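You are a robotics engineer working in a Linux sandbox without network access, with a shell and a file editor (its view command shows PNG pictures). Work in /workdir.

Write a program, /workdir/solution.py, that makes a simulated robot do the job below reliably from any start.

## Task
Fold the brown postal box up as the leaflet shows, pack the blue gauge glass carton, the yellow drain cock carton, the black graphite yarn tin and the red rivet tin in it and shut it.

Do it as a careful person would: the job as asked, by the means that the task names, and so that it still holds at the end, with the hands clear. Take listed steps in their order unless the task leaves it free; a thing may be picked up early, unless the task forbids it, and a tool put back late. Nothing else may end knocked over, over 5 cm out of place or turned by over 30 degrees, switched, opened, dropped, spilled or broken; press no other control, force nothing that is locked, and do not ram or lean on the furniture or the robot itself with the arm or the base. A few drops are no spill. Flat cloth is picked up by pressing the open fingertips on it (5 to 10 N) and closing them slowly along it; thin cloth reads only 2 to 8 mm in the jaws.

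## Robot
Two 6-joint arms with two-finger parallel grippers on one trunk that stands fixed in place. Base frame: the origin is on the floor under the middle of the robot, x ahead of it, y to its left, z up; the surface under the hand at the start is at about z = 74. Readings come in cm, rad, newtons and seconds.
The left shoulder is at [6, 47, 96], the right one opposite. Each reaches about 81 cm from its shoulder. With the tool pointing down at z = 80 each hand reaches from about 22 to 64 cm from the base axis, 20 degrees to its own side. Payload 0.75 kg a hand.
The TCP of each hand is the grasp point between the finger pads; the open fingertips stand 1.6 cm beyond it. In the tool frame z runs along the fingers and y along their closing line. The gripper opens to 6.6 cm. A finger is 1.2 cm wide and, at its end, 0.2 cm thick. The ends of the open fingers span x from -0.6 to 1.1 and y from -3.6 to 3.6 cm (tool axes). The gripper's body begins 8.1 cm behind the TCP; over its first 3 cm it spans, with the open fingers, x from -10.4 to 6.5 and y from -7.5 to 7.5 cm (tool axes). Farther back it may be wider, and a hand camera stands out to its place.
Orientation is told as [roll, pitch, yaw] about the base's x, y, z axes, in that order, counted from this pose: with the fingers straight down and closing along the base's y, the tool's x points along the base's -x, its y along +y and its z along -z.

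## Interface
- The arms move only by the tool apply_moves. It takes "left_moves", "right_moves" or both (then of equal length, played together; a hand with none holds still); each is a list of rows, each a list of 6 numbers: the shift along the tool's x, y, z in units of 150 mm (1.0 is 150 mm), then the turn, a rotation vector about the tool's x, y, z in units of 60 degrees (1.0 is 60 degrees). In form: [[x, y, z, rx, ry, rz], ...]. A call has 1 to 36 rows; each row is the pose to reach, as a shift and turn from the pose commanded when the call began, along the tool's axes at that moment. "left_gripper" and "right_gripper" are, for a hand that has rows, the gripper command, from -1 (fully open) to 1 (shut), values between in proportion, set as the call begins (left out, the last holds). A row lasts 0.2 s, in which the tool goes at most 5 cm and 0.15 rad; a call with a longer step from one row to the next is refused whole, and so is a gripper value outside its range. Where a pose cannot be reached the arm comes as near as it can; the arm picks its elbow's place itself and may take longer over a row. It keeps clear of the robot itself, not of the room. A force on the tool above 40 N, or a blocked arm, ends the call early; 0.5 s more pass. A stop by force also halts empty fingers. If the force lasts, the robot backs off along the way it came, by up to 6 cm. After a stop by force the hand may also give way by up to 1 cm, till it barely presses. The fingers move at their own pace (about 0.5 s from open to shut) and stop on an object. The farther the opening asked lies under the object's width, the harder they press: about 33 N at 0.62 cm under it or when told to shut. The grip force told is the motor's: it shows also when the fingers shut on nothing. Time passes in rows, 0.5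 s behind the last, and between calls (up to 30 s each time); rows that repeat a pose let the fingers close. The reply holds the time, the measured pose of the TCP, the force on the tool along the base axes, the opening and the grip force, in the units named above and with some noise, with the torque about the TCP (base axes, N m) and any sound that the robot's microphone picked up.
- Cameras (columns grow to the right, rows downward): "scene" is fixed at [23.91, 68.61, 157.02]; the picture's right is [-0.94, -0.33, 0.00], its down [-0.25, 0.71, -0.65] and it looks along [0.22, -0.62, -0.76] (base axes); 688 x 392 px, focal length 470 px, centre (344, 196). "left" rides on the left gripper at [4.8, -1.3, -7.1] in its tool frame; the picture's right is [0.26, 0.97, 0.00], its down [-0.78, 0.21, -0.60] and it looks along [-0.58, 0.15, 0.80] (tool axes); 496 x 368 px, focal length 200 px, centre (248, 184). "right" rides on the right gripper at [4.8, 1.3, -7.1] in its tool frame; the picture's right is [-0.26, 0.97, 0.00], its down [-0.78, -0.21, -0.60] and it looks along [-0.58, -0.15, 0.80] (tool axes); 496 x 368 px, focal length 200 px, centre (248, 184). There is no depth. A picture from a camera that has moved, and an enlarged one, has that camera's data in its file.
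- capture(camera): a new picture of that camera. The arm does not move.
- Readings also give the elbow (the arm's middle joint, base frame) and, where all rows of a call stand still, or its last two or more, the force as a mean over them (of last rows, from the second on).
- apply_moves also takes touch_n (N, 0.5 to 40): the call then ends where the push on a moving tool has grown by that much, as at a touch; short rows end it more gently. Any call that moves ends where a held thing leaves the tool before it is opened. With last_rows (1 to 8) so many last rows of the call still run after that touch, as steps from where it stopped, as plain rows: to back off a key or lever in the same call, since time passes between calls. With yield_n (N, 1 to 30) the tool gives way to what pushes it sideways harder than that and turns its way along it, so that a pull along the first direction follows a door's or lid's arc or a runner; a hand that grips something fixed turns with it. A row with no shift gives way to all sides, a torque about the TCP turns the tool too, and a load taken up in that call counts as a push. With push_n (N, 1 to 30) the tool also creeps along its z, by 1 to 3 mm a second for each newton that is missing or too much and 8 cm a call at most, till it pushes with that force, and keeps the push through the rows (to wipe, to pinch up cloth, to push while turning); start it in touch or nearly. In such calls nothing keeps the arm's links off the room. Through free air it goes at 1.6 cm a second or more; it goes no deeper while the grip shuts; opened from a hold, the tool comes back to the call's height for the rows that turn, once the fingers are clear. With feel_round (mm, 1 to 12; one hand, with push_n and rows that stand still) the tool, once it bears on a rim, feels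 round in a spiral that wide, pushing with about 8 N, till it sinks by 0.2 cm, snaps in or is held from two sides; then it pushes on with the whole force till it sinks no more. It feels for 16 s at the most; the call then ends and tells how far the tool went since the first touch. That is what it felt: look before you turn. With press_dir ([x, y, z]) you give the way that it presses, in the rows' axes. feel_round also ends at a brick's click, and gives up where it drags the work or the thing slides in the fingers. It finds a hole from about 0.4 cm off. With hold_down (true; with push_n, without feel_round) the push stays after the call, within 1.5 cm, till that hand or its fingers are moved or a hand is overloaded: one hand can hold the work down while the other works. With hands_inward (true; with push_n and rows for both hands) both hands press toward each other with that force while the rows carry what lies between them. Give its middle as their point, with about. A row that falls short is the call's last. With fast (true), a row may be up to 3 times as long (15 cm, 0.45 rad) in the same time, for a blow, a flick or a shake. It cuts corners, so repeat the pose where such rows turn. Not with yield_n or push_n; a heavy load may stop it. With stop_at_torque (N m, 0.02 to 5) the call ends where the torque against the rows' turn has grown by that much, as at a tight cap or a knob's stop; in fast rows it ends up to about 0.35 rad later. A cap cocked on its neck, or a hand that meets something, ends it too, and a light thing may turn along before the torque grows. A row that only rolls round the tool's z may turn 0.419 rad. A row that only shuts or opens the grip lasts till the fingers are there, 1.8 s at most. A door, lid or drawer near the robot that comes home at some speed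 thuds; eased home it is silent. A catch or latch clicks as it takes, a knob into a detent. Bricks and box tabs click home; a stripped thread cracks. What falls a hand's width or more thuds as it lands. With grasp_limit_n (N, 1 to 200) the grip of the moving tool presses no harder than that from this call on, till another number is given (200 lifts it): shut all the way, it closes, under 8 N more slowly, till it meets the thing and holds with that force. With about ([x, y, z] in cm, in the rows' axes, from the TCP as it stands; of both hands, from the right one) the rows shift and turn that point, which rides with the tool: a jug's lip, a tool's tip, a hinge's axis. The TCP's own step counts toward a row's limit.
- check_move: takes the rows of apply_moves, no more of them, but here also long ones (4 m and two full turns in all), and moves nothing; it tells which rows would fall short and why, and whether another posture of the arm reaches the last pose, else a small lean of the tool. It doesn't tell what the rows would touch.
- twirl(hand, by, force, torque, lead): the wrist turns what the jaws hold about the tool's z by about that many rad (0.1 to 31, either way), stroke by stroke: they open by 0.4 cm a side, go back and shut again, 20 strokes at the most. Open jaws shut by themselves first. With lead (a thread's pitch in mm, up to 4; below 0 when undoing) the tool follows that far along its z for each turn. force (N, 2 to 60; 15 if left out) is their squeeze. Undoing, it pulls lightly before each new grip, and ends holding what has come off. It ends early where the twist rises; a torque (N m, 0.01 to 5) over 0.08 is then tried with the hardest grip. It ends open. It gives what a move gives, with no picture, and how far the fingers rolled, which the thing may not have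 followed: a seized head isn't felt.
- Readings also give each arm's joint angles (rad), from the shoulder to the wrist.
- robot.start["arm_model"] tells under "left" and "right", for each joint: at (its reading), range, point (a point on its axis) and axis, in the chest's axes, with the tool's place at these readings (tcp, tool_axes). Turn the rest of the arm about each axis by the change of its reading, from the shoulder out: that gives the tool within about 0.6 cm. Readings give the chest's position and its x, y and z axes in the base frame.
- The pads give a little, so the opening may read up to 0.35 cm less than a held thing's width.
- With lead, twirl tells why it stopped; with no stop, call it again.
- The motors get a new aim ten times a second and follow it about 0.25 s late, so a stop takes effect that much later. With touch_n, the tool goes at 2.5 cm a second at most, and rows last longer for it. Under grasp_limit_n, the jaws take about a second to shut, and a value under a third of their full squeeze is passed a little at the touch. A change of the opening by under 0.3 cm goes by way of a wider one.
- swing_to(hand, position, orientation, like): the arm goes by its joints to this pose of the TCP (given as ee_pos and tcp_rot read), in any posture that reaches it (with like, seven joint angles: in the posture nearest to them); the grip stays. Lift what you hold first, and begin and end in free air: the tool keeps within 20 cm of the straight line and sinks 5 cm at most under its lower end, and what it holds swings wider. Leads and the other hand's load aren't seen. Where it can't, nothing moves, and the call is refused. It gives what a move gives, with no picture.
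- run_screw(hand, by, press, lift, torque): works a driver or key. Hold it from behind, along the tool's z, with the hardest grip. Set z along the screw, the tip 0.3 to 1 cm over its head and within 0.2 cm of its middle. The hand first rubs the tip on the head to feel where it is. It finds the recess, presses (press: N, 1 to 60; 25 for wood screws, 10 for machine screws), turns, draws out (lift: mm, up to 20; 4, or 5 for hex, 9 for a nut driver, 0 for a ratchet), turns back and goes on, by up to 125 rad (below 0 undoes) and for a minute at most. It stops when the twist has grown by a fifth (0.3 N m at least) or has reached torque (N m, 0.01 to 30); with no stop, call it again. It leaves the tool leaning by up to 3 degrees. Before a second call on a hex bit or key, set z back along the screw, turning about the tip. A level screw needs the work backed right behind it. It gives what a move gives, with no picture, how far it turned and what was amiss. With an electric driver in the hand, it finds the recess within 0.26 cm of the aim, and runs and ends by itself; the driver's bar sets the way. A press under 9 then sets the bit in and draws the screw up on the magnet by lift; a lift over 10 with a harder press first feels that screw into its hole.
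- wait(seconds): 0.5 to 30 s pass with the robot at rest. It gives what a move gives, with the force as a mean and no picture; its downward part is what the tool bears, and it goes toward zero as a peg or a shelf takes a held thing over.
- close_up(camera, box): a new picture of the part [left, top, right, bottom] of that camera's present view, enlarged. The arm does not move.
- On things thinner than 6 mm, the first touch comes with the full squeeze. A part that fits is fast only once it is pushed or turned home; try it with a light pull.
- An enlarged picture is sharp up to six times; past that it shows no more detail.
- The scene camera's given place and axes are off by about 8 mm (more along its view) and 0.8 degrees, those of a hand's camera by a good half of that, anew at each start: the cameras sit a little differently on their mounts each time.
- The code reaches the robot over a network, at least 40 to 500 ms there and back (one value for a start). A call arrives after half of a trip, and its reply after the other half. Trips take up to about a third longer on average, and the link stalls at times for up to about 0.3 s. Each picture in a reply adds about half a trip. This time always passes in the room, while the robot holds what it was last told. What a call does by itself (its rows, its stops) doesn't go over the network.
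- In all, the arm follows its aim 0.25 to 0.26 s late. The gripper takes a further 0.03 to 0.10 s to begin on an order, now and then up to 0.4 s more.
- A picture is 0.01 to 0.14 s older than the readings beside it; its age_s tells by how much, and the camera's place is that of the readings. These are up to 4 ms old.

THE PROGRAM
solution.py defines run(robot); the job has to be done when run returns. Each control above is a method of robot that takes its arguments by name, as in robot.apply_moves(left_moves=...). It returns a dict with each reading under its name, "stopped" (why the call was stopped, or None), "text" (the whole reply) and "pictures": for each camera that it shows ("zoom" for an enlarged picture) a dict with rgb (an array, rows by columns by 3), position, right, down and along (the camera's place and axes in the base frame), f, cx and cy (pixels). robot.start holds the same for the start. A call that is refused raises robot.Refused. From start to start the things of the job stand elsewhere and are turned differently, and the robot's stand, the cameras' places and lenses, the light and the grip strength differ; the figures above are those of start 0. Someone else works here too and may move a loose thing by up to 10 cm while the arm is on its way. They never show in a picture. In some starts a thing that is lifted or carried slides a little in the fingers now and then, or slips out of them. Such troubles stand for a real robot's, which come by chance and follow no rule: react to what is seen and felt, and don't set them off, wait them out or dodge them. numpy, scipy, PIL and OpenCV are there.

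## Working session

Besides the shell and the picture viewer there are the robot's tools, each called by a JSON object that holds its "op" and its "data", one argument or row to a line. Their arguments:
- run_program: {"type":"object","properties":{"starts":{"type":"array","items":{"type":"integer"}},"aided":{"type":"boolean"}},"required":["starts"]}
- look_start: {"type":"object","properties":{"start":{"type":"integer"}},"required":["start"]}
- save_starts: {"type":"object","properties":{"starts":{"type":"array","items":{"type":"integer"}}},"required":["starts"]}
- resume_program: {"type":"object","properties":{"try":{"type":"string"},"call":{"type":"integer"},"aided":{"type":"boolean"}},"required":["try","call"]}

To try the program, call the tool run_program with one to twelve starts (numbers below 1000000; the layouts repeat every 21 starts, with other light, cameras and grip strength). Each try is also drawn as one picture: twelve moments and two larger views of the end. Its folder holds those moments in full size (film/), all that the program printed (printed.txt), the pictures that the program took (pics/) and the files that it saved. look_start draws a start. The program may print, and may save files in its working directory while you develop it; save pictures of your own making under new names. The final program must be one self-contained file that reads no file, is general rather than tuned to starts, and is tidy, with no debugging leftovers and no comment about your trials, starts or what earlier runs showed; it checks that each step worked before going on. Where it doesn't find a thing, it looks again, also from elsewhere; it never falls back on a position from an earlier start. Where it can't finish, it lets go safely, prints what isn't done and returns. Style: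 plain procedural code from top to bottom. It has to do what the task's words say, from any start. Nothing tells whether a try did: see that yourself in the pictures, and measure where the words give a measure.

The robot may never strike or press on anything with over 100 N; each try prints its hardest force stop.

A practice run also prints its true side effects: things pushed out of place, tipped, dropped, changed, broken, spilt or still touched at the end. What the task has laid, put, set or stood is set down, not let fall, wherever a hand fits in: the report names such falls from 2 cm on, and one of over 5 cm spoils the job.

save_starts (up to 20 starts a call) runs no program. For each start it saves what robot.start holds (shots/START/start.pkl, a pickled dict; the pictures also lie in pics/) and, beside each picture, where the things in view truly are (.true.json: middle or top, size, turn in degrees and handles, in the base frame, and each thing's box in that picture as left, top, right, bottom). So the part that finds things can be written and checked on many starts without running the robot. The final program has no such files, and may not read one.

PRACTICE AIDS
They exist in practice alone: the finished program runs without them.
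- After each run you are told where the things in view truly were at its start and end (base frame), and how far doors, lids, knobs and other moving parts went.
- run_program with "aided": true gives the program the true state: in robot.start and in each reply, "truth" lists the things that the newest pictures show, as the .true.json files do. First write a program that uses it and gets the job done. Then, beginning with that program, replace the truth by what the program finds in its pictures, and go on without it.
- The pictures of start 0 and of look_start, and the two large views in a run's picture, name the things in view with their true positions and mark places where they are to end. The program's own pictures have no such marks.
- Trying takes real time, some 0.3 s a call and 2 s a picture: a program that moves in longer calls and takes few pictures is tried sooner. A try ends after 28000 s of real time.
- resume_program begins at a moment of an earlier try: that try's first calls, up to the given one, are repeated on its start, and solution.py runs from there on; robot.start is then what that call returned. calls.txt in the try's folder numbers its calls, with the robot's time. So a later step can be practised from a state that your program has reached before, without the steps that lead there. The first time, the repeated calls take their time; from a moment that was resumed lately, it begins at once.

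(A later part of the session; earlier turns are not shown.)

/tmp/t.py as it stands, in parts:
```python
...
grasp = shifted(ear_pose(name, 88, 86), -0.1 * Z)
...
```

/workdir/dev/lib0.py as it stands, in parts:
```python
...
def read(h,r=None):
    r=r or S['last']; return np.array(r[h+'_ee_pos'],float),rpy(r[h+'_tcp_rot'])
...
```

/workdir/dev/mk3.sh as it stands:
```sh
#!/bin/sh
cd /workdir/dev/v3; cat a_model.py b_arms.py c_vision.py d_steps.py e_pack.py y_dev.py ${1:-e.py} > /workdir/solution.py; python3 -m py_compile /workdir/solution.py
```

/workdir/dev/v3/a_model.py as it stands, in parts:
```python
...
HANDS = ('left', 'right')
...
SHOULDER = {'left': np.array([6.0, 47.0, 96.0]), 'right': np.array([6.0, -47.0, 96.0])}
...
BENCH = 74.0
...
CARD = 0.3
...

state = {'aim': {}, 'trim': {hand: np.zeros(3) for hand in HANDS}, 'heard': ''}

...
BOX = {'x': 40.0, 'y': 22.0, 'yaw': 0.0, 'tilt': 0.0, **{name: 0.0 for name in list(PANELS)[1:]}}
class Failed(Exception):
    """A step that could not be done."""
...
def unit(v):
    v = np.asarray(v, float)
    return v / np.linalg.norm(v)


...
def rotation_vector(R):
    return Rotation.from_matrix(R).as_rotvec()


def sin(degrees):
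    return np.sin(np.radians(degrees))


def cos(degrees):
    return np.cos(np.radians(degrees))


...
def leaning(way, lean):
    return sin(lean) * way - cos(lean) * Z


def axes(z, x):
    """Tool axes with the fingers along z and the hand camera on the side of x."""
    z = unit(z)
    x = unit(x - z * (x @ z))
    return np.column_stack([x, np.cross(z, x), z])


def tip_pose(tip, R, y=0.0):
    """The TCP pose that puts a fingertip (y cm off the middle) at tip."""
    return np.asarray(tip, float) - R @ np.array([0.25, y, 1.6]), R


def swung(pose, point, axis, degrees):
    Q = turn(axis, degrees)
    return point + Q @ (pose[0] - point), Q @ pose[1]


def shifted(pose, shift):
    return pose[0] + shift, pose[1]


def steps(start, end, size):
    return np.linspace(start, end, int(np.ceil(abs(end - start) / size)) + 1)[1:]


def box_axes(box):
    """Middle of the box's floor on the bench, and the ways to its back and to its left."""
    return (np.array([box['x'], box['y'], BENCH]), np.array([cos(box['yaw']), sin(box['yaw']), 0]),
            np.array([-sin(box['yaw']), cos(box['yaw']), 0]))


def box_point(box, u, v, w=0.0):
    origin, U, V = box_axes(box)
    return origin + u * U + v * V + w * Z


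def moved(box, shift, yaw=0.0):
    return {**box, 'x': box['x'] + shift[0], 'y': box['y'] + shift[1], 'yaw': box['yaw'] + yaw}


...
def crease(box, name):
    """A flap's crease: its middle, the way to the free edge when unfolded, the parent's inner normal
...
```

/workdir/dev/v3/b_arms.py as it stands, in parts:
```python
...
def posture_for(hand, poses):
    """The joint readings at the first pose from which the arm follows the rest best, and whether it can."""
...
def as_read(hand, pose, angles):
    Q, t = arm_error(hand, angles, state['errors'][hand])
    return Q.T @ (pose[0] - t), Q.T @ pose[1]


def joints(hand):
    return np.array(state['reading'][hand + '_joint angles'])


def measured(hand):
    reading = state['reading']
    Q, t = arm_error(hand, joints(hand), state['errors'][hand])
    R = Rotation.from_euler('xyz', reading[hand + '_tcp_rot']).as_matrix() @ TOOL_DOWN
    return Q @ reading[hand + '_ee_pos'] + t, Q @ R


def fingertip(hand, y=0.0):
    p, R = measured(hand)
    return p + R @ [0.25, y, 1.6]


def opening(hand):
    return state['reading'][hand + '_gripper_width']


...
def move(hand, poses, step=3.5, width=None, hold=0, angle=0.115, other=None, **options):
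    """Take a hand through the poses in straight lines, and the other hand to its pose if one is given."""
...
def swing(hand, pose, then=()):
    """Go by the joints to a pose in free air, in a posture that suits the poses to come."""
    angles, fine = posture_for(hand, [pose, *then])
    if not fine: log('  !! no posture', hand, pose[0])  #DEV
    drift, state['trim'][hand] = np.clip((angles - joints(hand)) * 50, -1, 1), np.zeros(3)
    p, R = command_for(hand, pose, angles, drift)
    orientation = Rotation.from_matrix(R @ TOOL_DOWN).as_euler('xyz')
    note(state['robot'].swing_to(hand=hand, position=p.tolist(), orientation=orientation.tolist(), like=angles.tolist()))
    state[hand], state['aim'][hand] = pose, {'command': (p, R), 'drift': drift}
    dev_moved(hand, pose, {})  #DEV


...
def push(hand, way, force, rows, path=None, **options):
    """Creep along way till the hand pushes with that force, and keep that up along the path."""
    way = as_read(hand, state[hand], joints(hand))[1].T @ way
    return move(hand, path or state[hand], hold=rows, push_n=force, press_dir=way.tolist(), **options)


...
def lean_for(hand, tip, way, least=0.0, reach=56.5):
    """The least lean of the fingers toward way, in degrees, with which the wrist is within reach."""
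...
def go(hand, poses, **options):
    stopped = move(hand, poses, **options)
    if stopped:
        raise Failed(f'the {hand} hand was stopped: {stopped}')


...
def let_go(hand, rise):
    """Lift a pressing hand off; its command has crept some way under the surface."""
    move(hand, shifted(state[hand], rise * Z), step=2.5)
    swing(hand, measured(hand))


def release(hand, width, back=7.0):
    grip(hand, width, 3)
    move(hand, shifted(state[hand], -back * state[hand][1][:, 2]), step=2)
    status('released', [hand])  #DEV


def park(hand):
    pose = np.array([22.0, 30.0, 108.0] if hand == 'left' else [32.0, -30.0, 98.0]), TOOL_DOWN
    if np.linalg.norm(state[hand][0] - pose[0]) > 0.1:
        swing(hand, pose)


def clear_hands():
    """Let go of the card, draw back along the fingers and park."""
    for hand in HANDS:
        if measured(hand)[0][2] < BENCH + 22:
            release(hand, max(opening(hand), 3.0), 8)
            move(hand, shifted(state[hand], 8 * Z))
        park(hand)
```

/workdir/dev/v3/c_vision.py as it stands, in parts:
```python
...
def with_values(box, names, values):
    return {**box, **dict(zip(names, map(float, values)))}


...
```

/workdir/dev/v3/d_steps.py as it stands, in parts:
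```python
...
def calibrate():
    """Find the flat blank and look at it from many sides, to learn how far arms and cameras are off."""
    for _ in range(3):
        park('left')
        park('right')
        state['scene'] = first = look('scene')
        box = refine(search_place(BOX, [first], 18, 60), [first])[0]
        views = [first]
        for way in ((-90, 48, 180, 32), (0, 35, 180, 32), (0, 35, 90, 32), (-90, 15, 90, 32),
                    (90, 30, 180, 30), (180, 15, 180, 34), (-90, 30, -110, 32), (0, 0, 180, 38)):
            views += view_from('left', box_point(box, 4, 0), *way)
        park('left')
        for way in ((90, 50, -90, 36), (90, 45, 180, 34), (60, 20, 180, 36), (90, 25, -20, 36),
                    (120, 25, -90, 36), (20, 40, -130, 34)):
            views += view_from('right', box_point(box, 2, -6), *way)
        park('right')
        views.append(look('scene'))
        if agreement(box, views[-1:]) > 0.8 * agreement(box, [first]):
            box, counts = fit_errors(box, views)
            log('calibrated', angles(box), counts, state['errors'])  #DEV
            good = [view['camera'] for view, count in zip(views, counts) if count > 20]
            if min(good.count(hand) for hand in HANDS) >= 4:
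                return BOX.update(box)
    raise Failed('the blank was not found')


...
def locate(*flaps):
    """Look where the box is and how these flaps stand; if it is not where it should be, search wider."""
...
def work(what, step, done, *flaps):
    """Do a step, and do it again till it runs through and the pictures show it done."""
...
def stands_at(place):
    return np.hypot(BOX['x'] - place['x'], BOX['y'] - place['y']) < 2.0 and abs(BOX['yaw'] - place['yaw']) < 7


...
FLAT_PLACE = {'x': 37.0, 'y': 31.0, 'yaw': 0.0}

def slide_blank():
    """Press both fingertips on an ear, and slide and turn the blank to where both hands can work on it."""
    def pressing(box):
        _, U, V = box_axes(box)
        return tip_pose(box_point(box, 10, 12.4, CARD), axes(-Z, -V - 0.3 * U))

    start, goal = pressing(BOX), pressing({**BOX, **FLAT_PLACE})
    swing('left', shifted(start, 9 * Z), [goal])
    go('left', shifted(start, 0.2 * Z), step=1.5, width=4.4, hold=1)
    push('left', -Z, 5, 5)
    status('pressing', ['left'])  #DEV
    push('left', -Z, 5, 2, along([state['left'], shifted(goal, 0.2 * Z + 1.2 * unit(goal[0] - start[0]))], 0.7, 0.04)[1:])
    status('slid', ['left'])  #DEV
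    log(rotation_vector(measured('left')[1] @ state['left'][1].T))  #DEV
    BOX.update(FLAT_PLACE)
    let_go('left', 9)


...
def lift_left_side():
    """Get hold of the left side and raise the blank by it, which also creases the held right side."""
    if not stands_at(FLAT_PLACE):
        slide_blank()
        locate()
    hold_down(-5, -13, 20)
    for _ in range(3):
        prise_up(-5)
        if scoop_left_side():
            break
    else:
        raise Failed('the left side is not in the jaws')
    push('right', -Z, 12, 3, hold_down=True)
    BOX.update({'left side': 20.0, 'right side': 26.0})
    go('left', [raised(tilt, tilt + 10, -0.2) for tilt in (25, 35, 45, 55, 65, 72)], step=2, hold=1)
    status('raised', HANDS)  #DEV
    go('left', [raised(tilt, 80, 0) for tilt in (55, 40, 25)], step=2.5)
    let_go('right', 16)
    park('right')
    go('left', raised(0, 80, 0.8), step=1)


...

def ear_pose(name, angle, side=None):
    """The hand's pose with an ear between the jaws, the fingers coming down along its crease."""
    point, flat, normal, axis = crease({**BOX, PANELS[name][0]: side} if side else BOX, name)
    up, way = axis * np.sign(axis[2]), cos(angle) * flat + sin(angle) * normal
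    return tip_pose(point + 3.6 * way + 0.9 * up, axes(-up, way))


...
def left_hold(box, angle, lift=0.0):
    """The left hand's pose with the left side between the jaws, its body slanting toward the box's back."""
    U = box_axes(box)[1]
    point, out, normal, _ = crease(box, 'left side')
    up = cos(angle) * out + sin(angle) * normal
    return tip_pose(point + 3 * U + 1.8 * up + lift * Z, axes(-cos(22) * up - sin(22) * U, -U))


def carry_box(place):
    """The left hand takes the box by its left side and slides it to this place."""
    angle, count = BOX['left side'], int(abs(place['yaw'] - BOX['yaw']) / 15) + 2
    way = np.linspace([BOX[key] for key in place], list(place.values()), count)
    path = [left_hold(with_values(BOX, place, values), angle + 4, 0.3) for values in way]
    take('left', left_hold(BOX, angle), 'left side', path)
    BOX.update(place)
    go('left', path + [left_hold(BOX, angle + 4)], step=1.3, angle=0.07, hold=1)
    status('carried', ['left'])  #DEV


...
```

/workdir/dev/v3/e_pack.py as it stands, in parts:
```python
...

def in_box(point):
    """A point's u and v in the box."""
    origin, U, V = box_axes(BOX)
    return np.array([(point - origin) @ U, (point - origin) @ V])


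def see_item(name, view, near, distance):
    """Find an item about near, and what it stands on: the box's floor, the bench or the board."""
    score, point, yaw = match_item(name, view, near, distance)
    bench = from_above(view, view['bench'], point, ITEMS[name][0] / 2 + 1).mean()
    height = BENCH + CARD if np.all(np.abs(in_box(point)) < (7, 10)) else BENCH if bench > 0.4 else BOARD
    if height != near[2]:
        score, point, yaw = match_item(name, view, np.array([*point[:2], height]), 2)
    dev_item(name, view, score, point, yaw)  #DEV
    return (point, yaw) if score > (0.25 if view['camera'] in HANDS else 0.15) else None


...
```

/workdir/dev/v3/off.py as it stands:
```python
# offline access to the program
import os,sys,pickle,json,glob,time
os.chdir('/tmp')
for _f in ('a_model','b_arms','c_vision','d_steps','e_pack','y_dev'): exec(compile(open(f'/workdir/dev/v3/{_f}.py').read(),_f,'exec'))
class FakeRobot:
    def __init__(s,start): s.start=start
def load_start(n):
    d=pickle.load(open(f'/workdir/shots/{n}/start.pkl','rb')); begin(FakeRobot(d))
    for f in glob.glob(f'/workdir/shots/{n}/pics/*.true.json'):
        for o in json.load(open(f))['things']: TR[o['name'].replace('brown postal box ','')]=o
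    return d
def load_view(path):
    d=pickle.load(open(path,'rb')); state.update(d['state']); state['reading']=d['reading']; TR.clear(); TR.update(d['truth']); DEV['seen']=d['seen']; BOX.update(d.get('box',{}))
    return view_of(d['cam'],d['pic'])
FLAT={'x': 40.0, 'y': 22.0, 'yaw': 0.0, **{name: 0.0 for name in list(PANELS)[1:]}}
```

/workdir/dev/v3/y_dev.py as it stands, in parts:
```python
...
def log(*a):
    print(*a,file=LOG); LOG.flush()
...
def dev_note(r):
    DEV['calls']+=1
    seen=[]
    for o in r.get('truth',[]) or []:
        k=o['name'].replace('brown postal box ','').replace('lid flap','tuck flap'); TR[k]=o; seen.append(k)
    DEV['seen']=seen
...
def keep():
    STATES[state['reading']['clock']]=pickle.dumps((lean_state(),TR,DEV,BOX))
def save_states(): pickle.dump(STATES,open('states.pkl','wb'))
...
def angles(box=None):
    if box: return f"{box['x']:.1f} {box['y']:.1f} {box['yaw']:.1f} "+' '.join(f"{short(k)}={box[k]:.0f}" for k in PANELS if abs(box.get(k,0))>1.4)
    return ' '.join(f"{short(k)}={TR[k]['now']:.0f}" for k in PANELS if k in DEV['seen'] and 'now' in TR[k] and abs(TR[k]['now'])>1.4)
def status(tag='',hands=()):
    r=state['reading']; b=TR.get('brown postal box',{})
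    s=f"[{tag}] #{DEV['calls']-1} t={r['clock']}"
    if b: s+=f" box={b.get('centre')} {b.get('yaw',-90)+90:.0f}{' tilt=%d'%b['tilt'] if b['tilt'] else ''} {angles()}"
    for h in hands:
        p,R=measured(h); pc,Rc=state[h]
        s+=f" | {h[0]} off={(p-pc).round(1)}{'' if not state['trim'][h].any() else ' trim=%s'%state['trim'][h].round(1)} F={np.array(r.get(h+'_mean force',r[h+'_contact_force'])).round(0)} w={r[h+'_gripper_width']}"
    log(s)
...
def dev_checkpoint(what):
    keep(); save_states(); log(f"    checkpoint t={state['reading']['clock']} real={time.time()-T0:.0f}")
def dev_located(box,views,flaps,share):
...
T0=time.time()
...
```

```bash
cd /workdir; python3 - <<'E'
p='dev/v3/d_steps.py'; s=open(p).read()
old=s[s.index('def slide_blank'):s.index('def ear_pose')]
new='''def hold_pose(u):
    """The right hand's pose with its fingertips on the flat right side, and how far it has to lean."""
    tip = box_point(BOX, u, -12.8, CARD)
    way = unit((tip - SHOULDER['right']) * [1, 1, 0])
    lean = lean_for('right', tip, way, least=30)
    return tip_pose(tip, axes(leaning(way, lean), -way)), lean


def hold_down(u):
    """The right hand presses the right side onto the bench, and goes on pressing."""
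    pose = hold_pose(u)[0]
    swing('right', shifted(pose, 10 * Z))
    go('right', shifted(pose, 2 * Z), step=2, width=0, hold=1)
    go('right', shifted(state['right'], pose[0] - measured('right')[0]), step=1.0, hold=1)
    push('right', -Z, 20, 7, hold_down=True)
    status('hold', ['right'])  #DEV
    locate('left side')
    if np.abs(in_box(fingertip('right')) - (u, -12.8)).max() > 1.9:
        raise Failed('the right hand has missed the right side')


def edge_pose(u, v, w, skew):
    """The left hand's pose, open and lying low, with its lower fingertip at this place by the left side."""
    _, U, V = box_axes(moved(BOX, (0, 0), skew))
    return tip_pose(box_point(BOX, u, v, w), axes(leaning(-V, 61), -U), 3.3)


def prising_place():
    """Where along the sides both arms have room to work, and how far askew the left hand has to come."""
    def awkwardness(choice):
        p, R = edge_pose(choice[0], 16.5, 0, choice[1])
        cramped = max(0, 25 - np.linalg.norm(p - 20 * R[:, 2] - SHOULDER['left'])) + max(0, 28 - p[0])
        return cramped + max(0, hold_pose(choice[0])[1] - 35) / 4 - choice[1] / 10 + abs(choice[0]) / 20

    return min(((u, skew) for u in range(-5, 6) for skew in range(-30, 1, 5)), key=awkwardness)


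def prise_up(u, skew):
    """With the right side held down, a fingertip pushes against the blank's left edge, lifts it by friction
    and bends the left side, so that its edge stays off the bench."""
    _, U, V = box_axes(BOX)
    start = edge_pose(u, 16.4, 0.3, skew)
    swing('left', shifted(start, 8 * Z))
    go('left', shifted(start, 0.5 * Z), step=1.5, hold=1, width=6.6)
    move('left', shifted(start, -0.9 * Z), step=0.1, touch_n=3)
    move('left', shifted(state['left'], 0.1 * Z - (in_box(fingertip('left', 3.3))[1] - 14.4) * V), step=0.3)
    push('left', -V, 7, 3)
    edge = fingertip('left', 3.3)
    status(f"poke v={in_box(edge)[1]:.2f} z={edge[2] - BENCH:.2f}", ['left'])  #DEV
    hinge, shift, aim = edge - 25.1 * V, measured('left')[0] - state['left'][0], state['aim']['left']
    touching = state['left'] = shifted(state['left'], shift)
    aim['command'] = shifted(aim['command'], shift)

    def lifted(angle, inward):
        return swung(shifted(touching, -inward * V), hinge, U, angle)

    move('left', [lifted(angle, angle / 30) for angle in np.r_[1:6, 7:32:2]], hold=1)
    status('lifted', ['left'])  #DEV
    path = [lifted(angle, inward) for angle, inward in ((26, 0.2), (21, -0.6), (16, -1.4), (11, -2.4))]
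    move('left', path + [shifted(path[-1], 5 * V + 3 * Z)], step=2)


def pinch_pose(box, name, angle, lift, camera, depth=2.8):
    """The hand's pose with a flap between the jaws at this angle, the fingertips depth cm from its crease
    and the crease lift cm above its place."""
    point, out, normal, axis = crease(box, name)
    way = cos(angle) * out + sin(angle) * normal
    return tip_pose(point + lift * Z + depth * way, axes(-way, axis * np.sign(axis @ camera)))


def holds_card(hand):
    return 0.1 < opening(hand) < 1.3


def take(hand, grasp, what, then=(), width=3.2):
    """Come along the fingers to the grasp and pinch the card there."""
    back = -grasp[1][:, 2]
    swing(hand, shifted(grasp, 9 * back), [grasp, *then])
    go(hand, [shifted(grasp, 4 * back), grasp], step=1.3, width=width, hold=1)
    go(hand, grasp, width=0, hold=3)
    if not holds_card(hand):
        status('not taken', [hand])  #DEV
        raise Failed(f'the {what} is not in the jaws')


def raised(box, tilt, angle, lift, u=0.0, skew=0.0):
    """The left hand's pose at the left side when the floor is tilted about its right crease."""
    _, U, V = box_axes(box)
    p, R = pinch_pose(moved(box, 20.3 * (cos(tilt) - 1) * V + u * U), 'left side', angle, 20.3 * sin(tilt) + lift, -U)
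    return swung((p, R), p + R[:, 2], R[:, 1], -skew)


def ways_to(place):
    """The box at even steps on its way to this place."""
    count = int(abs(place['yaw'] - BOX['yaw']) / 15) + 2
    return [with_values(BOX, place, values) for values in np.linspace([BOX[key] for key in place], list(place.values()), count)]


def lift_left_side():
    """Prise the left side up, slip a finger under it, and draw the blank by it to where there is room."""
    u, skew = prising_place()
    log('  prising', u, skew)  #DEV
    if BOX['left side'] < 30:
        hold_down(u)
        prise_up(u, skew)
        locate('left side')
        if BOX['left side'] < 5:
            prise_up(u, skew)
        path = [edge_pose(u, v, w, skew) for v, w in ((16.3, 0.85), (13.6, 0.85), (12.6, 1.6), (11.9, 2.4))]
        swing('left', shifted(path[0], 7 * Z))
        go('left', path[0], step=1.5, hold=1, width=6.6)
        go('left', path[1:], step=0.6, hold=1)
        go('left', raised(BOX, 11, 29, 0.3, u, skew), step=0.5, hold=3, width=0)
        status('pinched', ['left'])  #DEV
        if not holds_card('left'):
            raise Failed('the left side is not in the jaws')
        let_go('right', 12)
        park('right')
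    else:
        take('left', raised(BOX, 0, BOX['left side'], 0.3, u, skew), 'left side', width=4.0)
    path = [raised(box, 0, 85, 0.4, u, skew) for box in ways_to(FLAT_PLACE)]
    BOX.update(FLAT_PLACE, **{'left side': 50.0})
    go('left', path + [raised(BOX, 0, 100, 0.3, u, skew)], step=1.5, angle=0.09, hold=1)
    status('carried', ['left'])  #DEV
    go('left', raised(BOX, 0, 62, 0.3, u, skew), hold=1)
    release('left', 4.5)


def crease_right_side():
    """While the right hand holds the right side flat, the left one raises the blank by the other side."""
    hold_down(-5)
    push('right', -Z, 12, 3, hold_down=True)
    start = BOX['left side']
    take('left', raised(BOX, 0, start, 0.3), 'left side', width=4.0)
    BOX['right side'] = 26.0
    go('left', [raised(BOX, tilt, max(start, tilt + 10), -0.2) for tilt in (12, 25, 35, 45, 55, 65, 72)], step=2, hold=1)
    status('raised', HANDS)  #DEV
    go('left', [raised(BOX, tilt, 80, 0) for tilt in (55, 40, 25)], step=2.5)
    let_go('right', 16)
    park('right')
    go('left', raised(BOX, 0, 80, 0.8), step=1)


def fold_side(name):
    """Pinch a side, fold it over as far as the gripper's body allows, and let it spring back."""
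    if BOX['right side'] < 14:
        crease_right_side()
        name, start = 'left side', 80
    else:
        start = max(40, BOX[name])
        path = [pinch_pose(BOX, name, angle, 0.3, -X) for angle in (start, 90, 147)]
        take('left', path[0], name, path, 4.0)
    BOX[name] = 75.0
    go('left', [pinch_pose(BOX, name, angle, 0.2, -X) for angle in steps(start, 147, 7)], hold=3)
    status(name, ['left'])  #DEV
    go('left', [pinch_pose(BOX, name, angle, 0.2, -X) for angle in steps(147, 98, 7)], hold=1)
    release('left', 4.5, 8)


'''
s=s.replace(old,new)
s=s.replace('''    angle, count = BOX['left side'], int(abs(place['yaw'] - BOX['yaw']) / 15) + 2
    way = np.linspace([BOX[key] for key in place], list(place.values()), count)
    path = [left_hold(with_values(BOX, place, values), angle + 4, 0.3) for values in way]
''','''    angle = BOX['left side']
    path = [left_hold(box, angle + 4, 0.3) for box in ways_to(place)]
''')
s=s.replace('''    if not stands_at(FLAT_PLACE):
        work('slide the blank', slide_blank, lambda: stands_at(FLAT_PLACE))
''','''    work('lift the left side', lift_left_side, lambda: BOX['left side'] > 35 and stands_at(FLAT_PLACE), 'left side')
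''')
s=s.replace("""    log('calibrated', angles(box), counts, state['errors'])""","""    log('calibrated', angles(box), counts)""")
open(p,'w').write(s)
p='dev/v3/e_pack.py'; s=open(p).read()
a=s.index('def in_box'); b=s.index('def see_item'); inb=s[a:b]; s=s[:a]+s[b:]
open(p,'w').write(s)
p='dev/v3/a_model.py'; s=open(p).read()
s=s.replace('def moved(box',inb+'def moved(box')
s=s.replace("for hand in HANDS}, 'heard': ''}","for hand in HANDS}, 'pressing': {}, 'heard': ''}")
open(p,'w').write(s)
p='dev/v3/b_arms.py'; s=open(p).read()
s=s.replace("""    state[hand], state['aim'][hand] = pose, {'command': (p, R), 'drift': drift}
""","""    state[hand], state['aim'][hand], state['pressing'][hand] = pose, {'command': (p, R), 'drift': drift}, False
""")
s=s.replace("""    way = as_read(hand, state[hand], joints(hand))[1].T @ way
""","""    way, state['pressing'][hand] = as_read(hand, state[hand], joints(hand))[1].T @ way, True
""")
s=s.replace("""    status('released', [hand])  #DEV
""","")
s=s.replace("""        if measured(hand)[0][2] < BENCH + 22:
            release""","""        if state['pressing'].get(hand) and opening(hand) < 0.1:
            let_go(hand, 14)
        elif measured(hand)[0][2] < BENCH + 22:
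            release""")
open(p,'w').write(s)
p='dev/v3/y_dev.py'; s=open(p).read()
s=s.replace("""    keep(); save_states(); log(f"    checkpoint t={state['reading']['clock']} real={time.time()-T0:.0f}")""","""    keep(); save_states(); log(f"--- {what} t={state['reading']['clock']}")""")
open(p,'w').write(s)
E
sed -i "/log('---', /d" dev/v3/d_steps.py dev/v3/e_pack.py
cat > /tmp/t1.py <<'E'
exec(open('/workdir/dev/v3/off.py').read())
load_start(0)
for n in range(20):
    load_start(n); b=TR['brown postal box']
    BOX.update(x=b['centre'][0],y=b['centre'][1],yaw=b['yaw']+90)
    u,k=prising_place(); P=[edge_pose(u,16.4,.3,k),edge_pose(u,11.9,2.4,k),raised(BOX,11,29,.3,u,k)]+[raised(box,0,85,.4,u,k) for box in ways_to(FLAT_PLACE)]
    print(n,u,k,hold_pose(u)[1],posture_for('left',P)[1],np.degrees(np.linalg.norm(rotation_vector(P[1][1].T@P[2][1]))).round(),end=' | ')
E
python3 /tmp/t1.py; : > dev/v3/e.py; sh dev/mk3.sh
```

```text
0 0 0 30.0 True 0.0 | 1 -3 -25 36.0 True 12.0 | 2 -5 0 37.0 True 0.0 | 3 0 0 30.0 True 0.0 | 4 0 0 30.0 True 0.0 | 5 0 0 30.0 True 0.0 | 6 0 -20 35.0 True 10.0 | 7 -2 0 35.0 True 0.0 | 8 0 0 30.0 True 0.0 | 9 0 0 35.0 True 0.0 | 10 -5 -15 49.0 True 7.0 | 11 5 -30 37.0 True 15.0 | 12 -3 -15 35.0 True 7.0 | 13 0 0 30.0 True 0.0 | 14 0 0 30.0 True 0.0 | 15 -1 -10 34.0 True 5.0 | 16 0 0 33.0 True 0.0 | 17 0 0 32.0 True 0.0 | 18 0 0 30.0 True 0.0 | 19 1 0 30.0 True 0.0 | 
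```

{"op": "run_program", "data": {
  "starts": [11,3],
  "aided": true
}}

```text
start 11: the program ran to its end; ended at 658 s after 338 calls; force stops 0; side effects: none; picture: runs/082_start11/film.png
truly, at the start (base frame, cm): brown postal box middle [34.5, 17.5, 74.1], turned -56.0 degrees; blue gauge glass carton middle [42.0, -7.9, 76.0], turned -88.0 degrees; brown postal box inside top [34.7, 17.5, 74.3], turned -56.0 degrees; yellow drain cock carton middle [30.3, -8.0, 76.0], turned -88.0 degrees; black graphite yarn tin middle [42.4, -17.1, 75.9], turned -88.0 degrees; red rivet tin middle [30.7, -17.2, 75.9], turned -88.0 degrees; brown postal box front wall middle [26.2, 11.8, 74.1], turned to -0.0 degrees (shut 90.0, open 0.0); brown postal box right side middle [41.5, 7.0, 74.1], turned to 0.0 degrees (shut 90.0, open 0.0); brown postal box wall top middle [23.9, 10.3, 74.1], turned to -0.0 degrees (shut 90.0, open 0.0); brown postal box right front ear middle [33.1, 1.3, 74.1], turned to -0.0 degrees (shut 90.0, open 0.0); brown postal box inner wall middle [21.7, 8.8, 74.1], turned to -0.0 degrees (shut 90.0, open 0.0); brown postal box back wall middle [42.9, 23.1, 74.1], turned to -0.0 degrees (shut 90.0, open 0.0); brown postal box right back ear middle [49.8, 12.7, 74.1], turned to 0.0 degrees (shut 90.0, open 0.0); brown postal box left side middle [27.5, 27.9, 74.1], turned to 0.0 degrees (shut 90.0, open 0.0); brown postal box left front ear middle [19.0, 22.1, 74.1], turned to -0.0 degrees (shut 90.0, open 0.0); order board middle [36.0, -11.9, 74.5], turned -88.0 degrees
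truly, at the end (base frame, cm): brown postal box middle [38.5, 29.7, 74.2], turned 15.0 degrees; blue gauge glass carton middle [42.0, -7.9, 76.0], turned -88.0 degrees; brown postal box inside top [38.4, 29.8, 74.3], turned 15.0 degrees; yellow drain cock carton middle [30.3, -8.0, 76.0], turned -88.0 degrees; black graphite yarn tin middle [42.4, -17.1, 75.9], turned -88.0 degrees; red rivet tin middle [30.7, -17.2, 75.9], turned -88.0 degrees; order board middle [36.0, -11.9, 74.5], turned -88.0 degrees; brown postal box left back ear middle [28.8, 34.6, 77.1], turned to 90.7 degrees (shut 90.0, open 0.0); brown postal box left side middle [28.1, 26.9, 76.5], turned to 76.0 degrees (shut 90.0, open 0.0); brown postal box left front ear middle [32.9, 19.8, 77.2], turned to 76.0 degrees (shut 90.0, open 0.0); brown postal box left lid wing middle [22.2, 45.9, 74.2], turned to 0.1 degrees (shut 90.0, open 0.0); brown postal box back wall middle [35.9, 39.4, 74.2], turned to -0.0 degrees (shut 90.0, open 0.0); brown postal box right back ear middle [44.4, 38.9, 77.1], turned to 89.6 degrees (shut 90.0, open 0.0); brown postal box front wall middle [41.1, 20.1, 74.9], turned to 18.3 degrees (shut 90.0, open 0.0); brown postal box wall top middle [41.8, 17.5, 75.8], turned to 1.3 degrees (shut 90.0, open 0.0); brown postal box inner wall middle [42.4, 15.1, 76.7], turned to 1.4 degrees (shut 90.0, open 0.0)
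truly, parts that move: brown postal box front wall turns from 90 (shut) to 0 (open) degrees: -0 at the start, -0 to 42.5 on the way, 18.3 at the end; brown postal box right side turns from 90 (shut) to 0 (open) degrees: 0 at the start, -0.1 to 140.5 on the way, 75.9 at the end; brown postal box wall top turns from 90 (shut) to 0 (open) degrees: -0 at the start, -0.5 to 1.7 on the way, 1.3 at the end; brown postal box right front ear turns from 90 (shut) to 0 (open) degrees: -0 at the start, -7.6 to 158.2 on the way, 84.4 at the end; brown postal box inner wall turns from 90 (shut) to 0 (open) degrees: -0 at the start, -0.4 to 1.4 on the way, 1.4 at the end; brown postal box back wall turns from 90 (shut) to 0 (open) degrees: -0 at the start, -3.6 to 13.9 on the way, -0 at the end; brown postal box right back ear turns from 90 (shut) to 0 (open) degrees: 0 at the start, -7.7 to 154 on the way, 89.6 at the end; brown postal box left side turns from 90 (shut) to 0 (open) degrees: 0 at the start, -0.5 to 140.5 on the way, 76 at the end
Trying again to lift the left side: the left side is not in the jaws
Trying again to lift the left side: the left side is not in the jaws
Trying again to fold the left side: the right hand has missed the right side
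Trying again to fold the front wall: the left hand was stopped: out of reach
Trying again to fold the front wall: the left hand was stopped: out of reach
Trying again to fold the front wall: the left hand was stopped: out of reach
Trying again to fold the front wall: the left hand was stopped: out of reach
Stopped: could not fold the front wall. Not done: fold the box, pack the four things, shut the box.

start 3: the program ran to its end; ended at 726 s after 309 calls; force stops 0; side effects: none; picture: runs/082_start3/film.png
truly, at the start (base frame, cm): brown postal box middle [35.9, 21.8, 74.1], turned -99.0 degrees; blue gauge glass carton middle [41.6, -2.4, 76.0], turned -89.0 degrees; brown postal box inside top [36.1, 21.7, 74.3], turned -99.0 degrees; yellow drain cock carton middle [29.9, -2.2, 76.0], turned -89.0 degrees; black graphite yarn tin middle [41.7, -11.6, 75.9], turned -89.0 degrees; red rivet tin middle [30.0, -11.4, 75.9], turned -89.0 degrees; order board middle [35.5, -6.3, 74.5], turned -89.0 degrees; brown postal box back wall middle [45.9, 20.2, 74.1], turned to -0.0 degrees (shut 90.0, open 0.0); brown postal box left side middle [37.8, 34.2, 74.1], turned to 0.0 degrees (shut 90.0, open 0.0); brown postal box left back ear middle [47.7, 32.6, 74.1], turned to 0.0 degrees (shut 90.0, open 0.0); brown postal box front wall middle [25.9, 23.3, 74.1], turned to -0.0 degrees (shut 90.0, open 0.0); brown postal box right side middle [34.0, 9.3, 74.1], turned to 0.0 degrees (shut 90.0, open 0.0); brown postal box right back ear middle [43.9, 7.8, 74.1], turned to 0.0 degrees (shut 90.0, open 0.0); brown postal box wall top middle [23.2, 23.7, 74.1], turned to -0.0 degrees (shut 90.0, open 0.0); brown postal box lid middle [55.3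, 18.8, 74.1], turned to -0.0 degrees (shut 90.0, open 0.0); brown postal box left front ear middle [27.7, 35.7, 74.1], turned to -0.0 degrees (shut 90.0, open 0.0)
truly, at the end (base frame, cm): brown postal box middle [36.3, 11.4, 78.4], turned 0.0 degrees; blue gauge glass carton middle [41.6, -2.4, 76.0], turned -89.0 degrees; brown postal box inside top [36.3, 11.7, 78.4], turned 0.0 degrees; yellow drain cock carton middle [29.9, -2.2, 76.0], turned -89.0 degrees; black graphite yarn tin middle [41.7, -11.6, 75.9], turned -89.0 degrees; red rivet tin middle [30.0, -11.4, 75.9], turned -89.0 degrees; brown postal box left lid wing middle [26.7, 30.2, 76.0], turned to 87.3 degrees (shut 90.0, open 0.0); brown postal box left side middle [25.7, 12.9, 80.4], turned to 79.0 degrees (shut 90.0, open 0.0); brown postal box left front ear middle [28.5, 6.8, 85.1], turned to 83.1 degrees (shut 90.0, open 0.0); order board middle [35.5, -6.3, 74.5], turned -89.0 degrees; brown postal box inner wall middle [36.3, 7.5, 87.4], turned to 66.6 degrees (shut 90.0, open 0.0); brown postal box left back ear middle [28.4, 19.2, 76.7], turned to 90.9 degrees (shut 90.0, open 0.0); brown postal box wall top middle [36.2, 5.0, 87.7], turned to 40.7 degrees (shut 90.0, open 0.0); brown postal box lid flap middle [36.5, 37.8, 75.9], turned to 62.8 degrees (shut 90.0, open 0.0); brown postal box lid middle [36.4, 29.8, 74.2], turned to -1.0 degrees (shut 90.0, open 0.0); brown postal box front wall middle [36.2, 4.9, 85.1], turned to 52.9 degrees (shut 90.0, open 0.0)
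truly, parts that move: brown postal box back wall turns from 90 (shut) to 0 (open) degrees: -0 at the start, -1.8 to 90.6 on the way, 34.5 at the end; brown postal box left side turns from 90 (shut) to 0 (open) degrees: 0 at the start, 0 to 140.6 on the way, 79 at the end; brown postal box left back ear turns from 90 (shut) to 0 (open) degrees: 0 at the start, -7.9 to 158 on the way, 90.9 at the end; brown postal box front wall turns from 90 (shut) to 0 (open) degrees: -0 at the start, -0 to 91.4 on the way, 52.9 at the end; brown postal box right side turns from 90 (shut) to 0 (open) degrees: 0 at the start, -0.1 to 140.9 on the way, 78.9 at the end; brown postal box right back ear turns from 90 (shut) to 0 (open) degrees: 0 at the start, -8.1 to 155.7 on the way, 90.6 at the end; brown postal box wall top turns from 90 (shut) to 0 (open) degrees: -0 at the start, -0 to 75.6 on the way, 40.7 at the end; brown postal box lid turns from 90 (shut) to 0 (open) degrees: -0 at the start, -7.2 to 12.4 on the way, -1 at the end
Trying again to fold the tuck flap: the box was not found
Stopped: the box was not found. Not done: fold the box, pack the four things, shut the box.
```

```bash
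cd /workdir; for d in $(ls -d runs/* | tail -2); do echo "== $d"; wc -l $d/log.txt; head -60 $d/log.txt | cut -c1-170; done
```

```text
== runs/082_start11
104 runs/082_start11/log.txt
calibrated 33.9 17.4 34.2  [153, 138, 106, 129, 124, 114, 112, 99, 125, 113, 128, 120, 129, 115, 107, 152]
--- lift the left side t=64.1
  prising 5 -30
[hold] #52 t=75.4 box=[35.2, 18.4, 74.1] 35  | r off=[ 0.6  1.3 -0.1] F=[ -9. -13.  15.] w=0.0
   seen#18 34.7 18.5 34.9 share=0.64 err=-0.6,-0.0,-0.0 ls=-1/0
[poke v=14.89 z=0.29] #61 t=92.7 box=[35.6, 18.5, 74.1] 35  | l off=[ 0.   0.6 -0. ] F=[-9.  9.  4.] w=6.6
[lifted] #62 t=97.3 box=[35.8, 18.6, 74.2] 35  | l off=[ 0.2 -0.4  0.1] F=[-2.  0. -5.] w=6.6
   seen#20 35.2 18.6 34.8 share=0.65 err=-0.6,-0.0,-0.1 ls=-1/-0
[poke v=14.97 z=0.32] #72 t=118.8 box=[35.9, 18.6, 74.2] 35  | l off=[-0.3  0.4 -0. ] F=[-9.  9. -0.] w=6.61
[lifted] #73 t=123.3 box=[36.2, 18.7, 74.2] 34  | l off=[ 0.4 -0.3  0. ] F=[-3.  1. -6.] w=6.61
[pinched] #78 t=134.9 box=[36.2, 18.7, 74.2] 34  | l off=[-0.3 -0.  -0.2] F=[-5. -2.  5.] w=0.01
FAILED the left side is not in the jaws
  !! short right [ 0.05 -0.21 -4.27] 0deg goal [45.    8.99 90.04] #83
   seen#22 35.0 17.9 32.4 share=0.73 err=-0.6,-0.0,0.4 ls=-1/-0
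--- lift the left side t=151.0
  prising 4 -30
[hold] #93 t=159.7 box=[36.3, 19.0, 74.1] 33  | r off=[0.5 1.2 0.1] F=[ -9. -12.  15.] w=0.0
   seen#24 35.8 19.0 33.0 share=0.65 err=-0.6,-0.1,0.1 ls=-1/-0
[poke v=15.03 z=0.34] #102 t=175.2 box=[36.6, 19.2, 74.1] 33  | l off=[-0.4  0.5  0. ] F=[-9.  9. -0.] w=6.62
[lifted] #103 t=179.9 box=[36.9, 19.2, 74.1] 33  | l off=[ 0.3 -0.5  0.2] F=[-1.  1. -6.] w=6.62
   seen#26 36.3 19.2 32.9 share=0.69 err=-0.6,-0.0,-0.0 ls=-0/0
[poke v=15.02 z=0.34] #113 t=201.2 box=[37.0, 19.3, 74.1] 33  | l off=[-0.2  0.6 -0. ] F=[-11.   9.   4.] w=6.6
[lifted] #114 t=205.7 box=[37.2, 19.3, 74.1] 32  | l off=[ 0.5 -0.4  0.1] F=[-3.  1. -5.] w=6.6
[pinched] #119 t=217.3 box=[37.2, 19.3, 74.1] 32  | l off=[-0.3  0.  -0.1] F=[-6. -2.  5.] w=0.0
FAILED the left side is not in the jaws
  !! short right [-0.19 -0.05 -3.8 ] 0deg goal [45.07  8.71 89.8 ] #124
   seen#28 36.1 18.6 30.8 share=0.74 err=-0.6,-0.0,-0.1 ls=0/1
--- lift the left side t=233.3
  prising 3 -25
[hold] #134 t=242.1 box=[37.4, 19.8, 74.1] 31  | r off=[ 0.6  1.1 -0.1] F=[ -9. -13.  16.] w=0.0
   seen#30 36.9 19.8 31.4 share=0.68 err=-0.6,-0.1,0.2 ls=0/1
[poke v=15.05 z=0.27] #143 t=257.9 box=[37.6, 20.0, 74.1] 31  | l off=[-0.2  0.6 -0. ] F=[-10.   9.   3.] w=6.61
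[lifted] #144 t=262.5 box=[38.8, 19.2, 78.5] 30 tilt=25 ls=27 rs=25 bw=7 rlw=3 | l off=[0.4 0.5 0. ] F=[-4.  8. -4.] w=6.61
   seen#32 37.7 20.0 29.9 share=0.62 err=-0.6,-0.1,-0.1 ls=14/8 tilt=2
[pinched] #153 t=283.1 box=[37.9, 21.0, 76.6] 29 tilt=14 ls=14 rs=14 bw=4 rlw=2 | l off=[ 0.  -0.6  0. ] F=[ -1. -11.   2.] w=0.18
  !! short right [-0.04 -0.   -4.15] 0deg goal [44.89  8.52 88.04] #154
[carried] #157 t=293.8 box=[38.1, 30.9, 75.1] 0 tilt=5 ls=93 rs=9 | l off=[-0.1  0.  -0.1] F=[-5.  1.  4.] w=0.18
   seen#34 37.4 32.0 0.1 share=0.65 err=-0.6,-0.1,0.1 ls=42/46
--- fold the left side t=303.3
[hold] #168 t=312.2 box=[38.0, 32.1, 74.4] 0 tilt=2 ls=46 rs=2 | r off=[0.6 1.7 0.3] F=[ -4. -10.  14.] w=0.0
   seen#36 37.5 32.0 -0.2 share=0.64 err=-0.5,-0.1,-0.2 ls=50/46 tilt=2
FAILED the right hand has missed the right side
  !! short right [ 0.02  0.19 -4.04] 1deg goal [32.03 18.22 89.59] #174
   seen#38 37.3 31.9 0.1 share=0.76 err=-0.6,-0.1,0.1 ls=42/46 rs=5/6
--- fold the left side t=325.9
[hold] #184 t=334.9 box=[38.2, 32.4, 74.5] 0 tilt=2 ls=46 rs=2 | r off=[0.5 1.8 0.5] F=[ -4. -10.  15.] w=0.0
   seen#40 37.7 32.3 -0.7 share=0.62 err=-0.5,-0.1,-0.7 ls=49/46 tilt=2
[raised] #193 t=352.0 box=[38.5, 25.5, 84.1] 2 tilt=67 ls=20 rs=64 rfe=3 fw=3 bw=14 | l off=[-0.1  0.7  0. ] F=[-14.  11.   2.] w=0.25 | r off=[0.7 2.1 0.8] F=[-0.  2. 18
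  !! short right [-0.22 -0.07 -3.17] 0deg goal [32.1  18.14 91.37] #195
[left side] #199 t=368.0 box=[37.9, 32.3, 74.1] -1 ls=140 rs=23 lfe=-8 lbe=-8 | l off=[-0.2  0.3  0.1] F=[-8.  6.  9.] w=0.28
   seen#42 37.3 32.2 -1.1 share=0.63 err=-0.6,-0.2,-0.0 ls=75/76 rs=22/23
--- fold the right side t=378.5
[right side] #210 t=393.8 box=[38.1, 32.4, 74.1] -1 ls=75 rs=140 rfe=-8 rbe=-8 | l off=[-0.  -0.1  0.2] F=[-3. -1.  9.] w=0.25
   seen#44 37.4 32.2 -0.8 share=0.55 err=-0.5,-0.2,0.3 ls=76/75 rs=76/76
--- fold the left front ear t=404.2
[left front ear] #221 t=419.6 box=[37.9, 32.6, 74.1] 0 ls=73 rs=76 lfe=158 | l off=[-0.1 -0.   0.1] F=[-7. -0.  9.] w=0.2
   seen#46 37.4 32.3 0.1 share=0.59 err=-0.6,-0.2,0.1 lfe=87/86 ls=76/76 rs=75/76
--- fold the right front ear t=428.9
[right front ear] #232 t=443.4 box=[38.3, 32.2, 74.2] -1 ls=76 rs=73 lfe=86 rfe=158 | l off=[0.  0.1 0.1] F=[-7.  7.  4.] w=0.19
   seen#48 37.5 32.0 -0.6 share=0.62 err=-0.6,-0.1,0.2 rfe=77/86 ls=76/76 rs=75/76
== runs/082_start3
84 runs/082_start3/log.txt
calibrated 35.4 21.7 -8.7  [161, 129, 113, 119, 100, 103, 110, 120, 115, 95, 128, 116, 98, 131, 119, 160]
--- lift the left side t=78.3
  prising 0 0
[hold] #52 t=90.8 box=[36.6, 23.0, 74.1] -9  | r off=[0.2 1.1 0. ] F=[ -7. -14.  17.] w=0.0
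   seen#18 36.2 23.0 -8.7 share=0.70 err=-0.5,-0.1,0.1 ls=-1/0
[poke v=15.10 z=0.40] #61 t=109.5 box=[36.7, 23.2, 74.1] -9  | l off=[0.4 0.6 0.1] F=[ 8.  8. -9.] w=6.59
[lifted] #62 t=114.3 box=[36.6, 22.0, 79.0] -9 tilt=28 ls=10 rs=28 bw=8 | l off=[0.4 0.8 0.1] F=[-4. 10. -3.] w=6.59
   seen#20 36.6 23.2 -9.7 share=0.64 err=-0.4,-0.1,0.3 ls=10/0 tilt=2
  !! short left [-0.7  -1.37 -0.31] 2deg goal [39.2  36.6  80.46] #71
[pinched] #71 t=136.1 box=[36.8, 23.3, 76.5] -9 tilt=14 ls=13 rs=13 bw=4 | l off=[-0.7 -1.4 -0.3] F=[ -2. -10.  -8.] w=0.19
  !! short right [-0.24 -0.08 -3.26] 0deg goal [33.59  8.49 88.  ] #72
[carried] #75 t=146.8 box=[37.4, 30.7, 75.4] 0 tilt=6 ls=93 rs=10 fw=2 bw=-2 | l off=[-0.1  0.   0. ] F=[-9.  4.  3.] w=0.19
   seen#22 36.8 31.9 0.8 share=0.67 err=-0.4,-0.1,-0.0 ls=45/47
--- fold the left side t=157.9
[hold] #86 t=168.4 box=[37.7, 32.9, 74.5] 0 tilt=2 ls=47 rs=2 rlw=2 | r off=[0.4 1.5 0.3] F=[ -7. -14.  15.] w=0.0
   seen#24 37.4 32.8 -0.2 share=0.62 err=-0.3,-0.1,-0.2 ls=49/47 tilt=2
[raised] #95 t=188.1 box=[37.9, 26.0, 84.2] 4 tilt=67 ls=18 rs=64 rfe=4 fw=2 bw=12 | l off=[-0.   0.8  0.2] F=[-16.  11.   3.] w=0.22 | r off=[0.8 1.8 0.6] F=[ 4.  9. 16.
  !! short right [-0.16 -0.16 -3.58] 0deg goal [31.86 18.05 91.67] #97
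[left side] #101 t=205.6 box=[37.3, 32.7, 74.1] -1 ls=141 rs=24 lfe=-8 lbe=-8 | l off=[-0.1  0.3  0. ] F=[-6.  6.  8.] w=0.25
   seen#26 36.9 32.6 -1.5 share=0.79 err=-0.5,-0.1,-0.1 ls=80/76 rs=23/24
--- fold the right side t=217.4
[right side] #112 t=234.5 box=[37.5, 32.7, 74.1] -2 ls=76 rs=141 rfe=-8 rbe=-8 | l off=[-0.1 -0.1  0.2] F=[-5.  0. 11.] w=0.24
   seen#28 37.1 32.6 -2.1 share=0.76 err=-0.4,-0.1,0.0 ls=77/76 rs=75/77
--- fold the left front ear t=246.4
[left front ear] #123 t=263.6 box=[37.9, 32.8, 74.1] -1 ls=72 rs=76 lfe=157 | l off=[-0. -0.  0.] F=[-10.  -1.   7.] w=0.18
   seen#30 37.5 32.6 -1.1 share=0.71 err=-0.5,-0.2,-0.0 lfe=84/86 ls=73/77 rs=76/76
--- fold the right front ear t=274.2
[right front ear] #134 t=290.6 box=[38.3, 32.5, 74.1] -3 ls=77 rs=72 lfe=86 rfe=158 | l off=[-0.1  0.1  0.1] F=[-7.  8.  5.] w=0.17
   seen#32 37.8 32.4 -2.2 share=0.72 err=-0.5,-0.1,-0.0 rfe=78/86 ls=80/77 rs=76/77
--- fold the left back ear t=302.2
[left back ear] #147 t=331.4 box=[38.1, 32.8, 74.2] -5 ls=73 rs=77 lfe=86 rfe=86 lbe=158 | l off=[ 0.1 -0.   0. ] F=[ 9.  0. -5.] w=0.18
   seen#34 37.7 32.7 -4.4 share=0.67 err=-0.5,-0.1,-0.1 lbe=92/93 ls=69/77 rs=76/77
--- fold the right back ear t=341.7
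[right back ear] #160 t=372.8 box=[37.5, 32.2, 74.3] -1 tilt=1 ls=77 rs=72 rfe=86 lbe=92 rbe=156 | l off=[-0.   0.   0.1] F=[-5.  6.  1.] w=0.19
   seen#36 37.1 32.1 -1.5 share=0.71 err=-0.5,-0.1,0.4 rbe=91/92 ls=71/77 rs=76/77
--- turn the box t=384.1
[carried] #171 t=401.5 box=[40.6, 26.6, 74.3] 89 tilt=1 ls=74 lfe=86 rfe=86 lbe=92 rbe=91 | l off=[ 0.2 -0.   0.2] F=[ 3. -0.  1.] w=0.18
   seen#38 40.1 26.5 89.1 share=0.64 err=-0.5,-0.1,0.1 ls=71/74 rs=76/77
--- crease the front wall t=409.4
[tipped] #181 t=424.0 box=[40.8, 24.5, 79.8] 91 tilt=44 ls=87 rs=77 lfe=86 rfe=86 lbe=92 rbe=91 fw=40 wt=3 iw=2 | l off=[-0.   0.1 -0. ] F=[-6. 11.  6.] w=0.2
   seen#40 40.2 26.9 90.9 share=0.62 err=-0.5,-0.0,-0.2 fw=18/18 ls=74/77 rs=76/77
--- fold the front wall t=436.2
[carried] #192 t=448.1 box=[41.3, 24.0, 74.2] 90 ls=78 lfe=86 lbe=92 rbe=91 fw=18 | l off=[-0.1  0.   0.1] F=[-6.  5.  5.] w=0.18
[up] #196 t=458.2 box=[41.7, 24.3, 74.2] 91 ls=78 lfe=86 rfe=85 lbe=92 fw=37 wt=6 iw=5 | l off=[0.2 0.1 0. ] F=[-3.  4.  3.] w=0.18 | r off=[ 0.7 -0.4 -0.3] trim=[ 0.3 -0
  !! short right [ 1.42 -0.67  0.92] 1deg goal [35.75  2.67 82.54] #198
[dragged] #198 t=463.7 box=[42.3, 16.4, 74.1] 92 ls=78 lfe=86 rfe=85 lbe=92 fw=65 wt=11 iw=10 | l off=[0.7 0.8 0. ] F=[-5. 12.  9.] w=0.19 | r off=[ 1.4 -0.7  0.9] trim=[
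[held] #200 t=468.3 box=[38.5, 15.2, 74.1] 91 ls=92 lfe=89 rfe=87 lbe=92 fw=80 wt=8 iw=7 | l off=[ 0.4 -0.  -0.1] F=[-8. 12. 20.] w=0.18 | r off=[ 0.6 -0.1  0.4] trim=[ 0
   seen#42 38.0 15.2 91.2 share=0.00 err=-0.5,0.0,0.2 
[bent] #203 t=473.1 box=[38.6, 15.2, 74.1] 91 ls=92 lfe=110 rfe=98 lbe=92 fw=91 wt=33 iw=13 | l off=[ 0.5 -0.2 -0.1] F=[-6. 10. 17.] w=0.19 | r off=[ 0.2 -0.4 -0.3] trim=
[over] #204 t=475.5 box=[38.6, 15.2, 74.1] 91 ls=92 lfe=104 rfe=105 lbe=92 fw=91 wt=61 iw=23 | l off=[ 0.5 -0.2 -0.1] F=[-7. 10. 18.] w=0.19 | r off=[0.4 0.  0.5] trim=[-
[down 4.0] #205 t=477.1 box=[38.6, 15.1, 74.1] 91 ls=92 lfe=90 rfe=103 lbe=92 fw=90 wt=68 iw=32 | l off=[ 0.5 -0.2 -0.1] F=[-6. 10. 17.] w=0.19 | r off=[0.4 0.1 0.7] trim
[down 3.3] #206 t=478.6 box=[38.6, 15.1, 74.1] 91 ls=92 lfe=90 rfe=97 lbe=92 fw=90 wt=71 iw=45 | l off=[ 0.5 -0.2 -0.1] F=[-6. 10. 17.] w=0.19 | r off=[0.3 0.3 0.4] trim=
[down 2.4] #207 t=480.4 box=[38.6, 15.1, 74.1] 91 ls=92 lfe=90 rfe=92 lbe=92 fw=89 wt=73 iw=53 | l off=[ 0.5 -0.2 -0.1] F=[-5.  9. 19.] w=0.19 | r off=[-0.5  0.5  0.3] tr
[down 1.2] #208 t=482.6 box=[38.6, 15.1, 74.1] 91 ls=92 lfe=90 rfe=91 lbe=92 fw=89 wt=76 iw=69 | l off=[ 0.5 -0.2 -0.1] F=[-5.  8. 15.] w=0.18 | r off=[-0.4  0.3  0.3] tr
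[squeezed] #209 t=484.6 box=[38.9, 15.3, 74.1] 92 ls=92 lfe=90 rfe=90 lbe=92 fw=90 wt=70 iw=108 | l off=[ 0.7 -0.2 -0.2] F=[-5.  9. 18.] w=0.19 | r off=[-0.  -0.2  0.1] t
[astride -7.0 12] #210 t=487.5 box=[38.8, 15.6, 75.2] 93 tilt=8 ls=91 lfe=90 rfe=90 lbe=92 fw=90 wt=72 iw=108 | l off=[ 0.2  0.6 -1.3] F=[  1.   3. -11.] w=0.21 | r off=[
  !! short left [ 0.53  1.52 -1.64] 3deg goal [27.86 16.15 82.3 ] #211
[astride -7.1 25] #211 t=490.3 box=[39.1, 15.6, 76.5] 93 tilt=18 ls=91 lfe=90 rfe=90 lbe=92 fw=90 wt=72 iw=108 | l off=[ 0.5  1.5 -1.6] F=[ -1.  10. -14.] w=0.2 | r off=[
  !! short left [ 0.53  1.46 -1.63] 3deg goal [27.86 16.15 82.3 ] #212
[astride -7.3 25] #212 t=492.4 box=[39.1, 15.4, 76.5] 93 tilt=17 ls=91 lfe=90 rfe=90 lbe=92 fw=90 wt=72 iw=108 | l off=[ 0.5  1.5 -1.6] F=[  1.   8. -13.] w=0.19 | r off=
```

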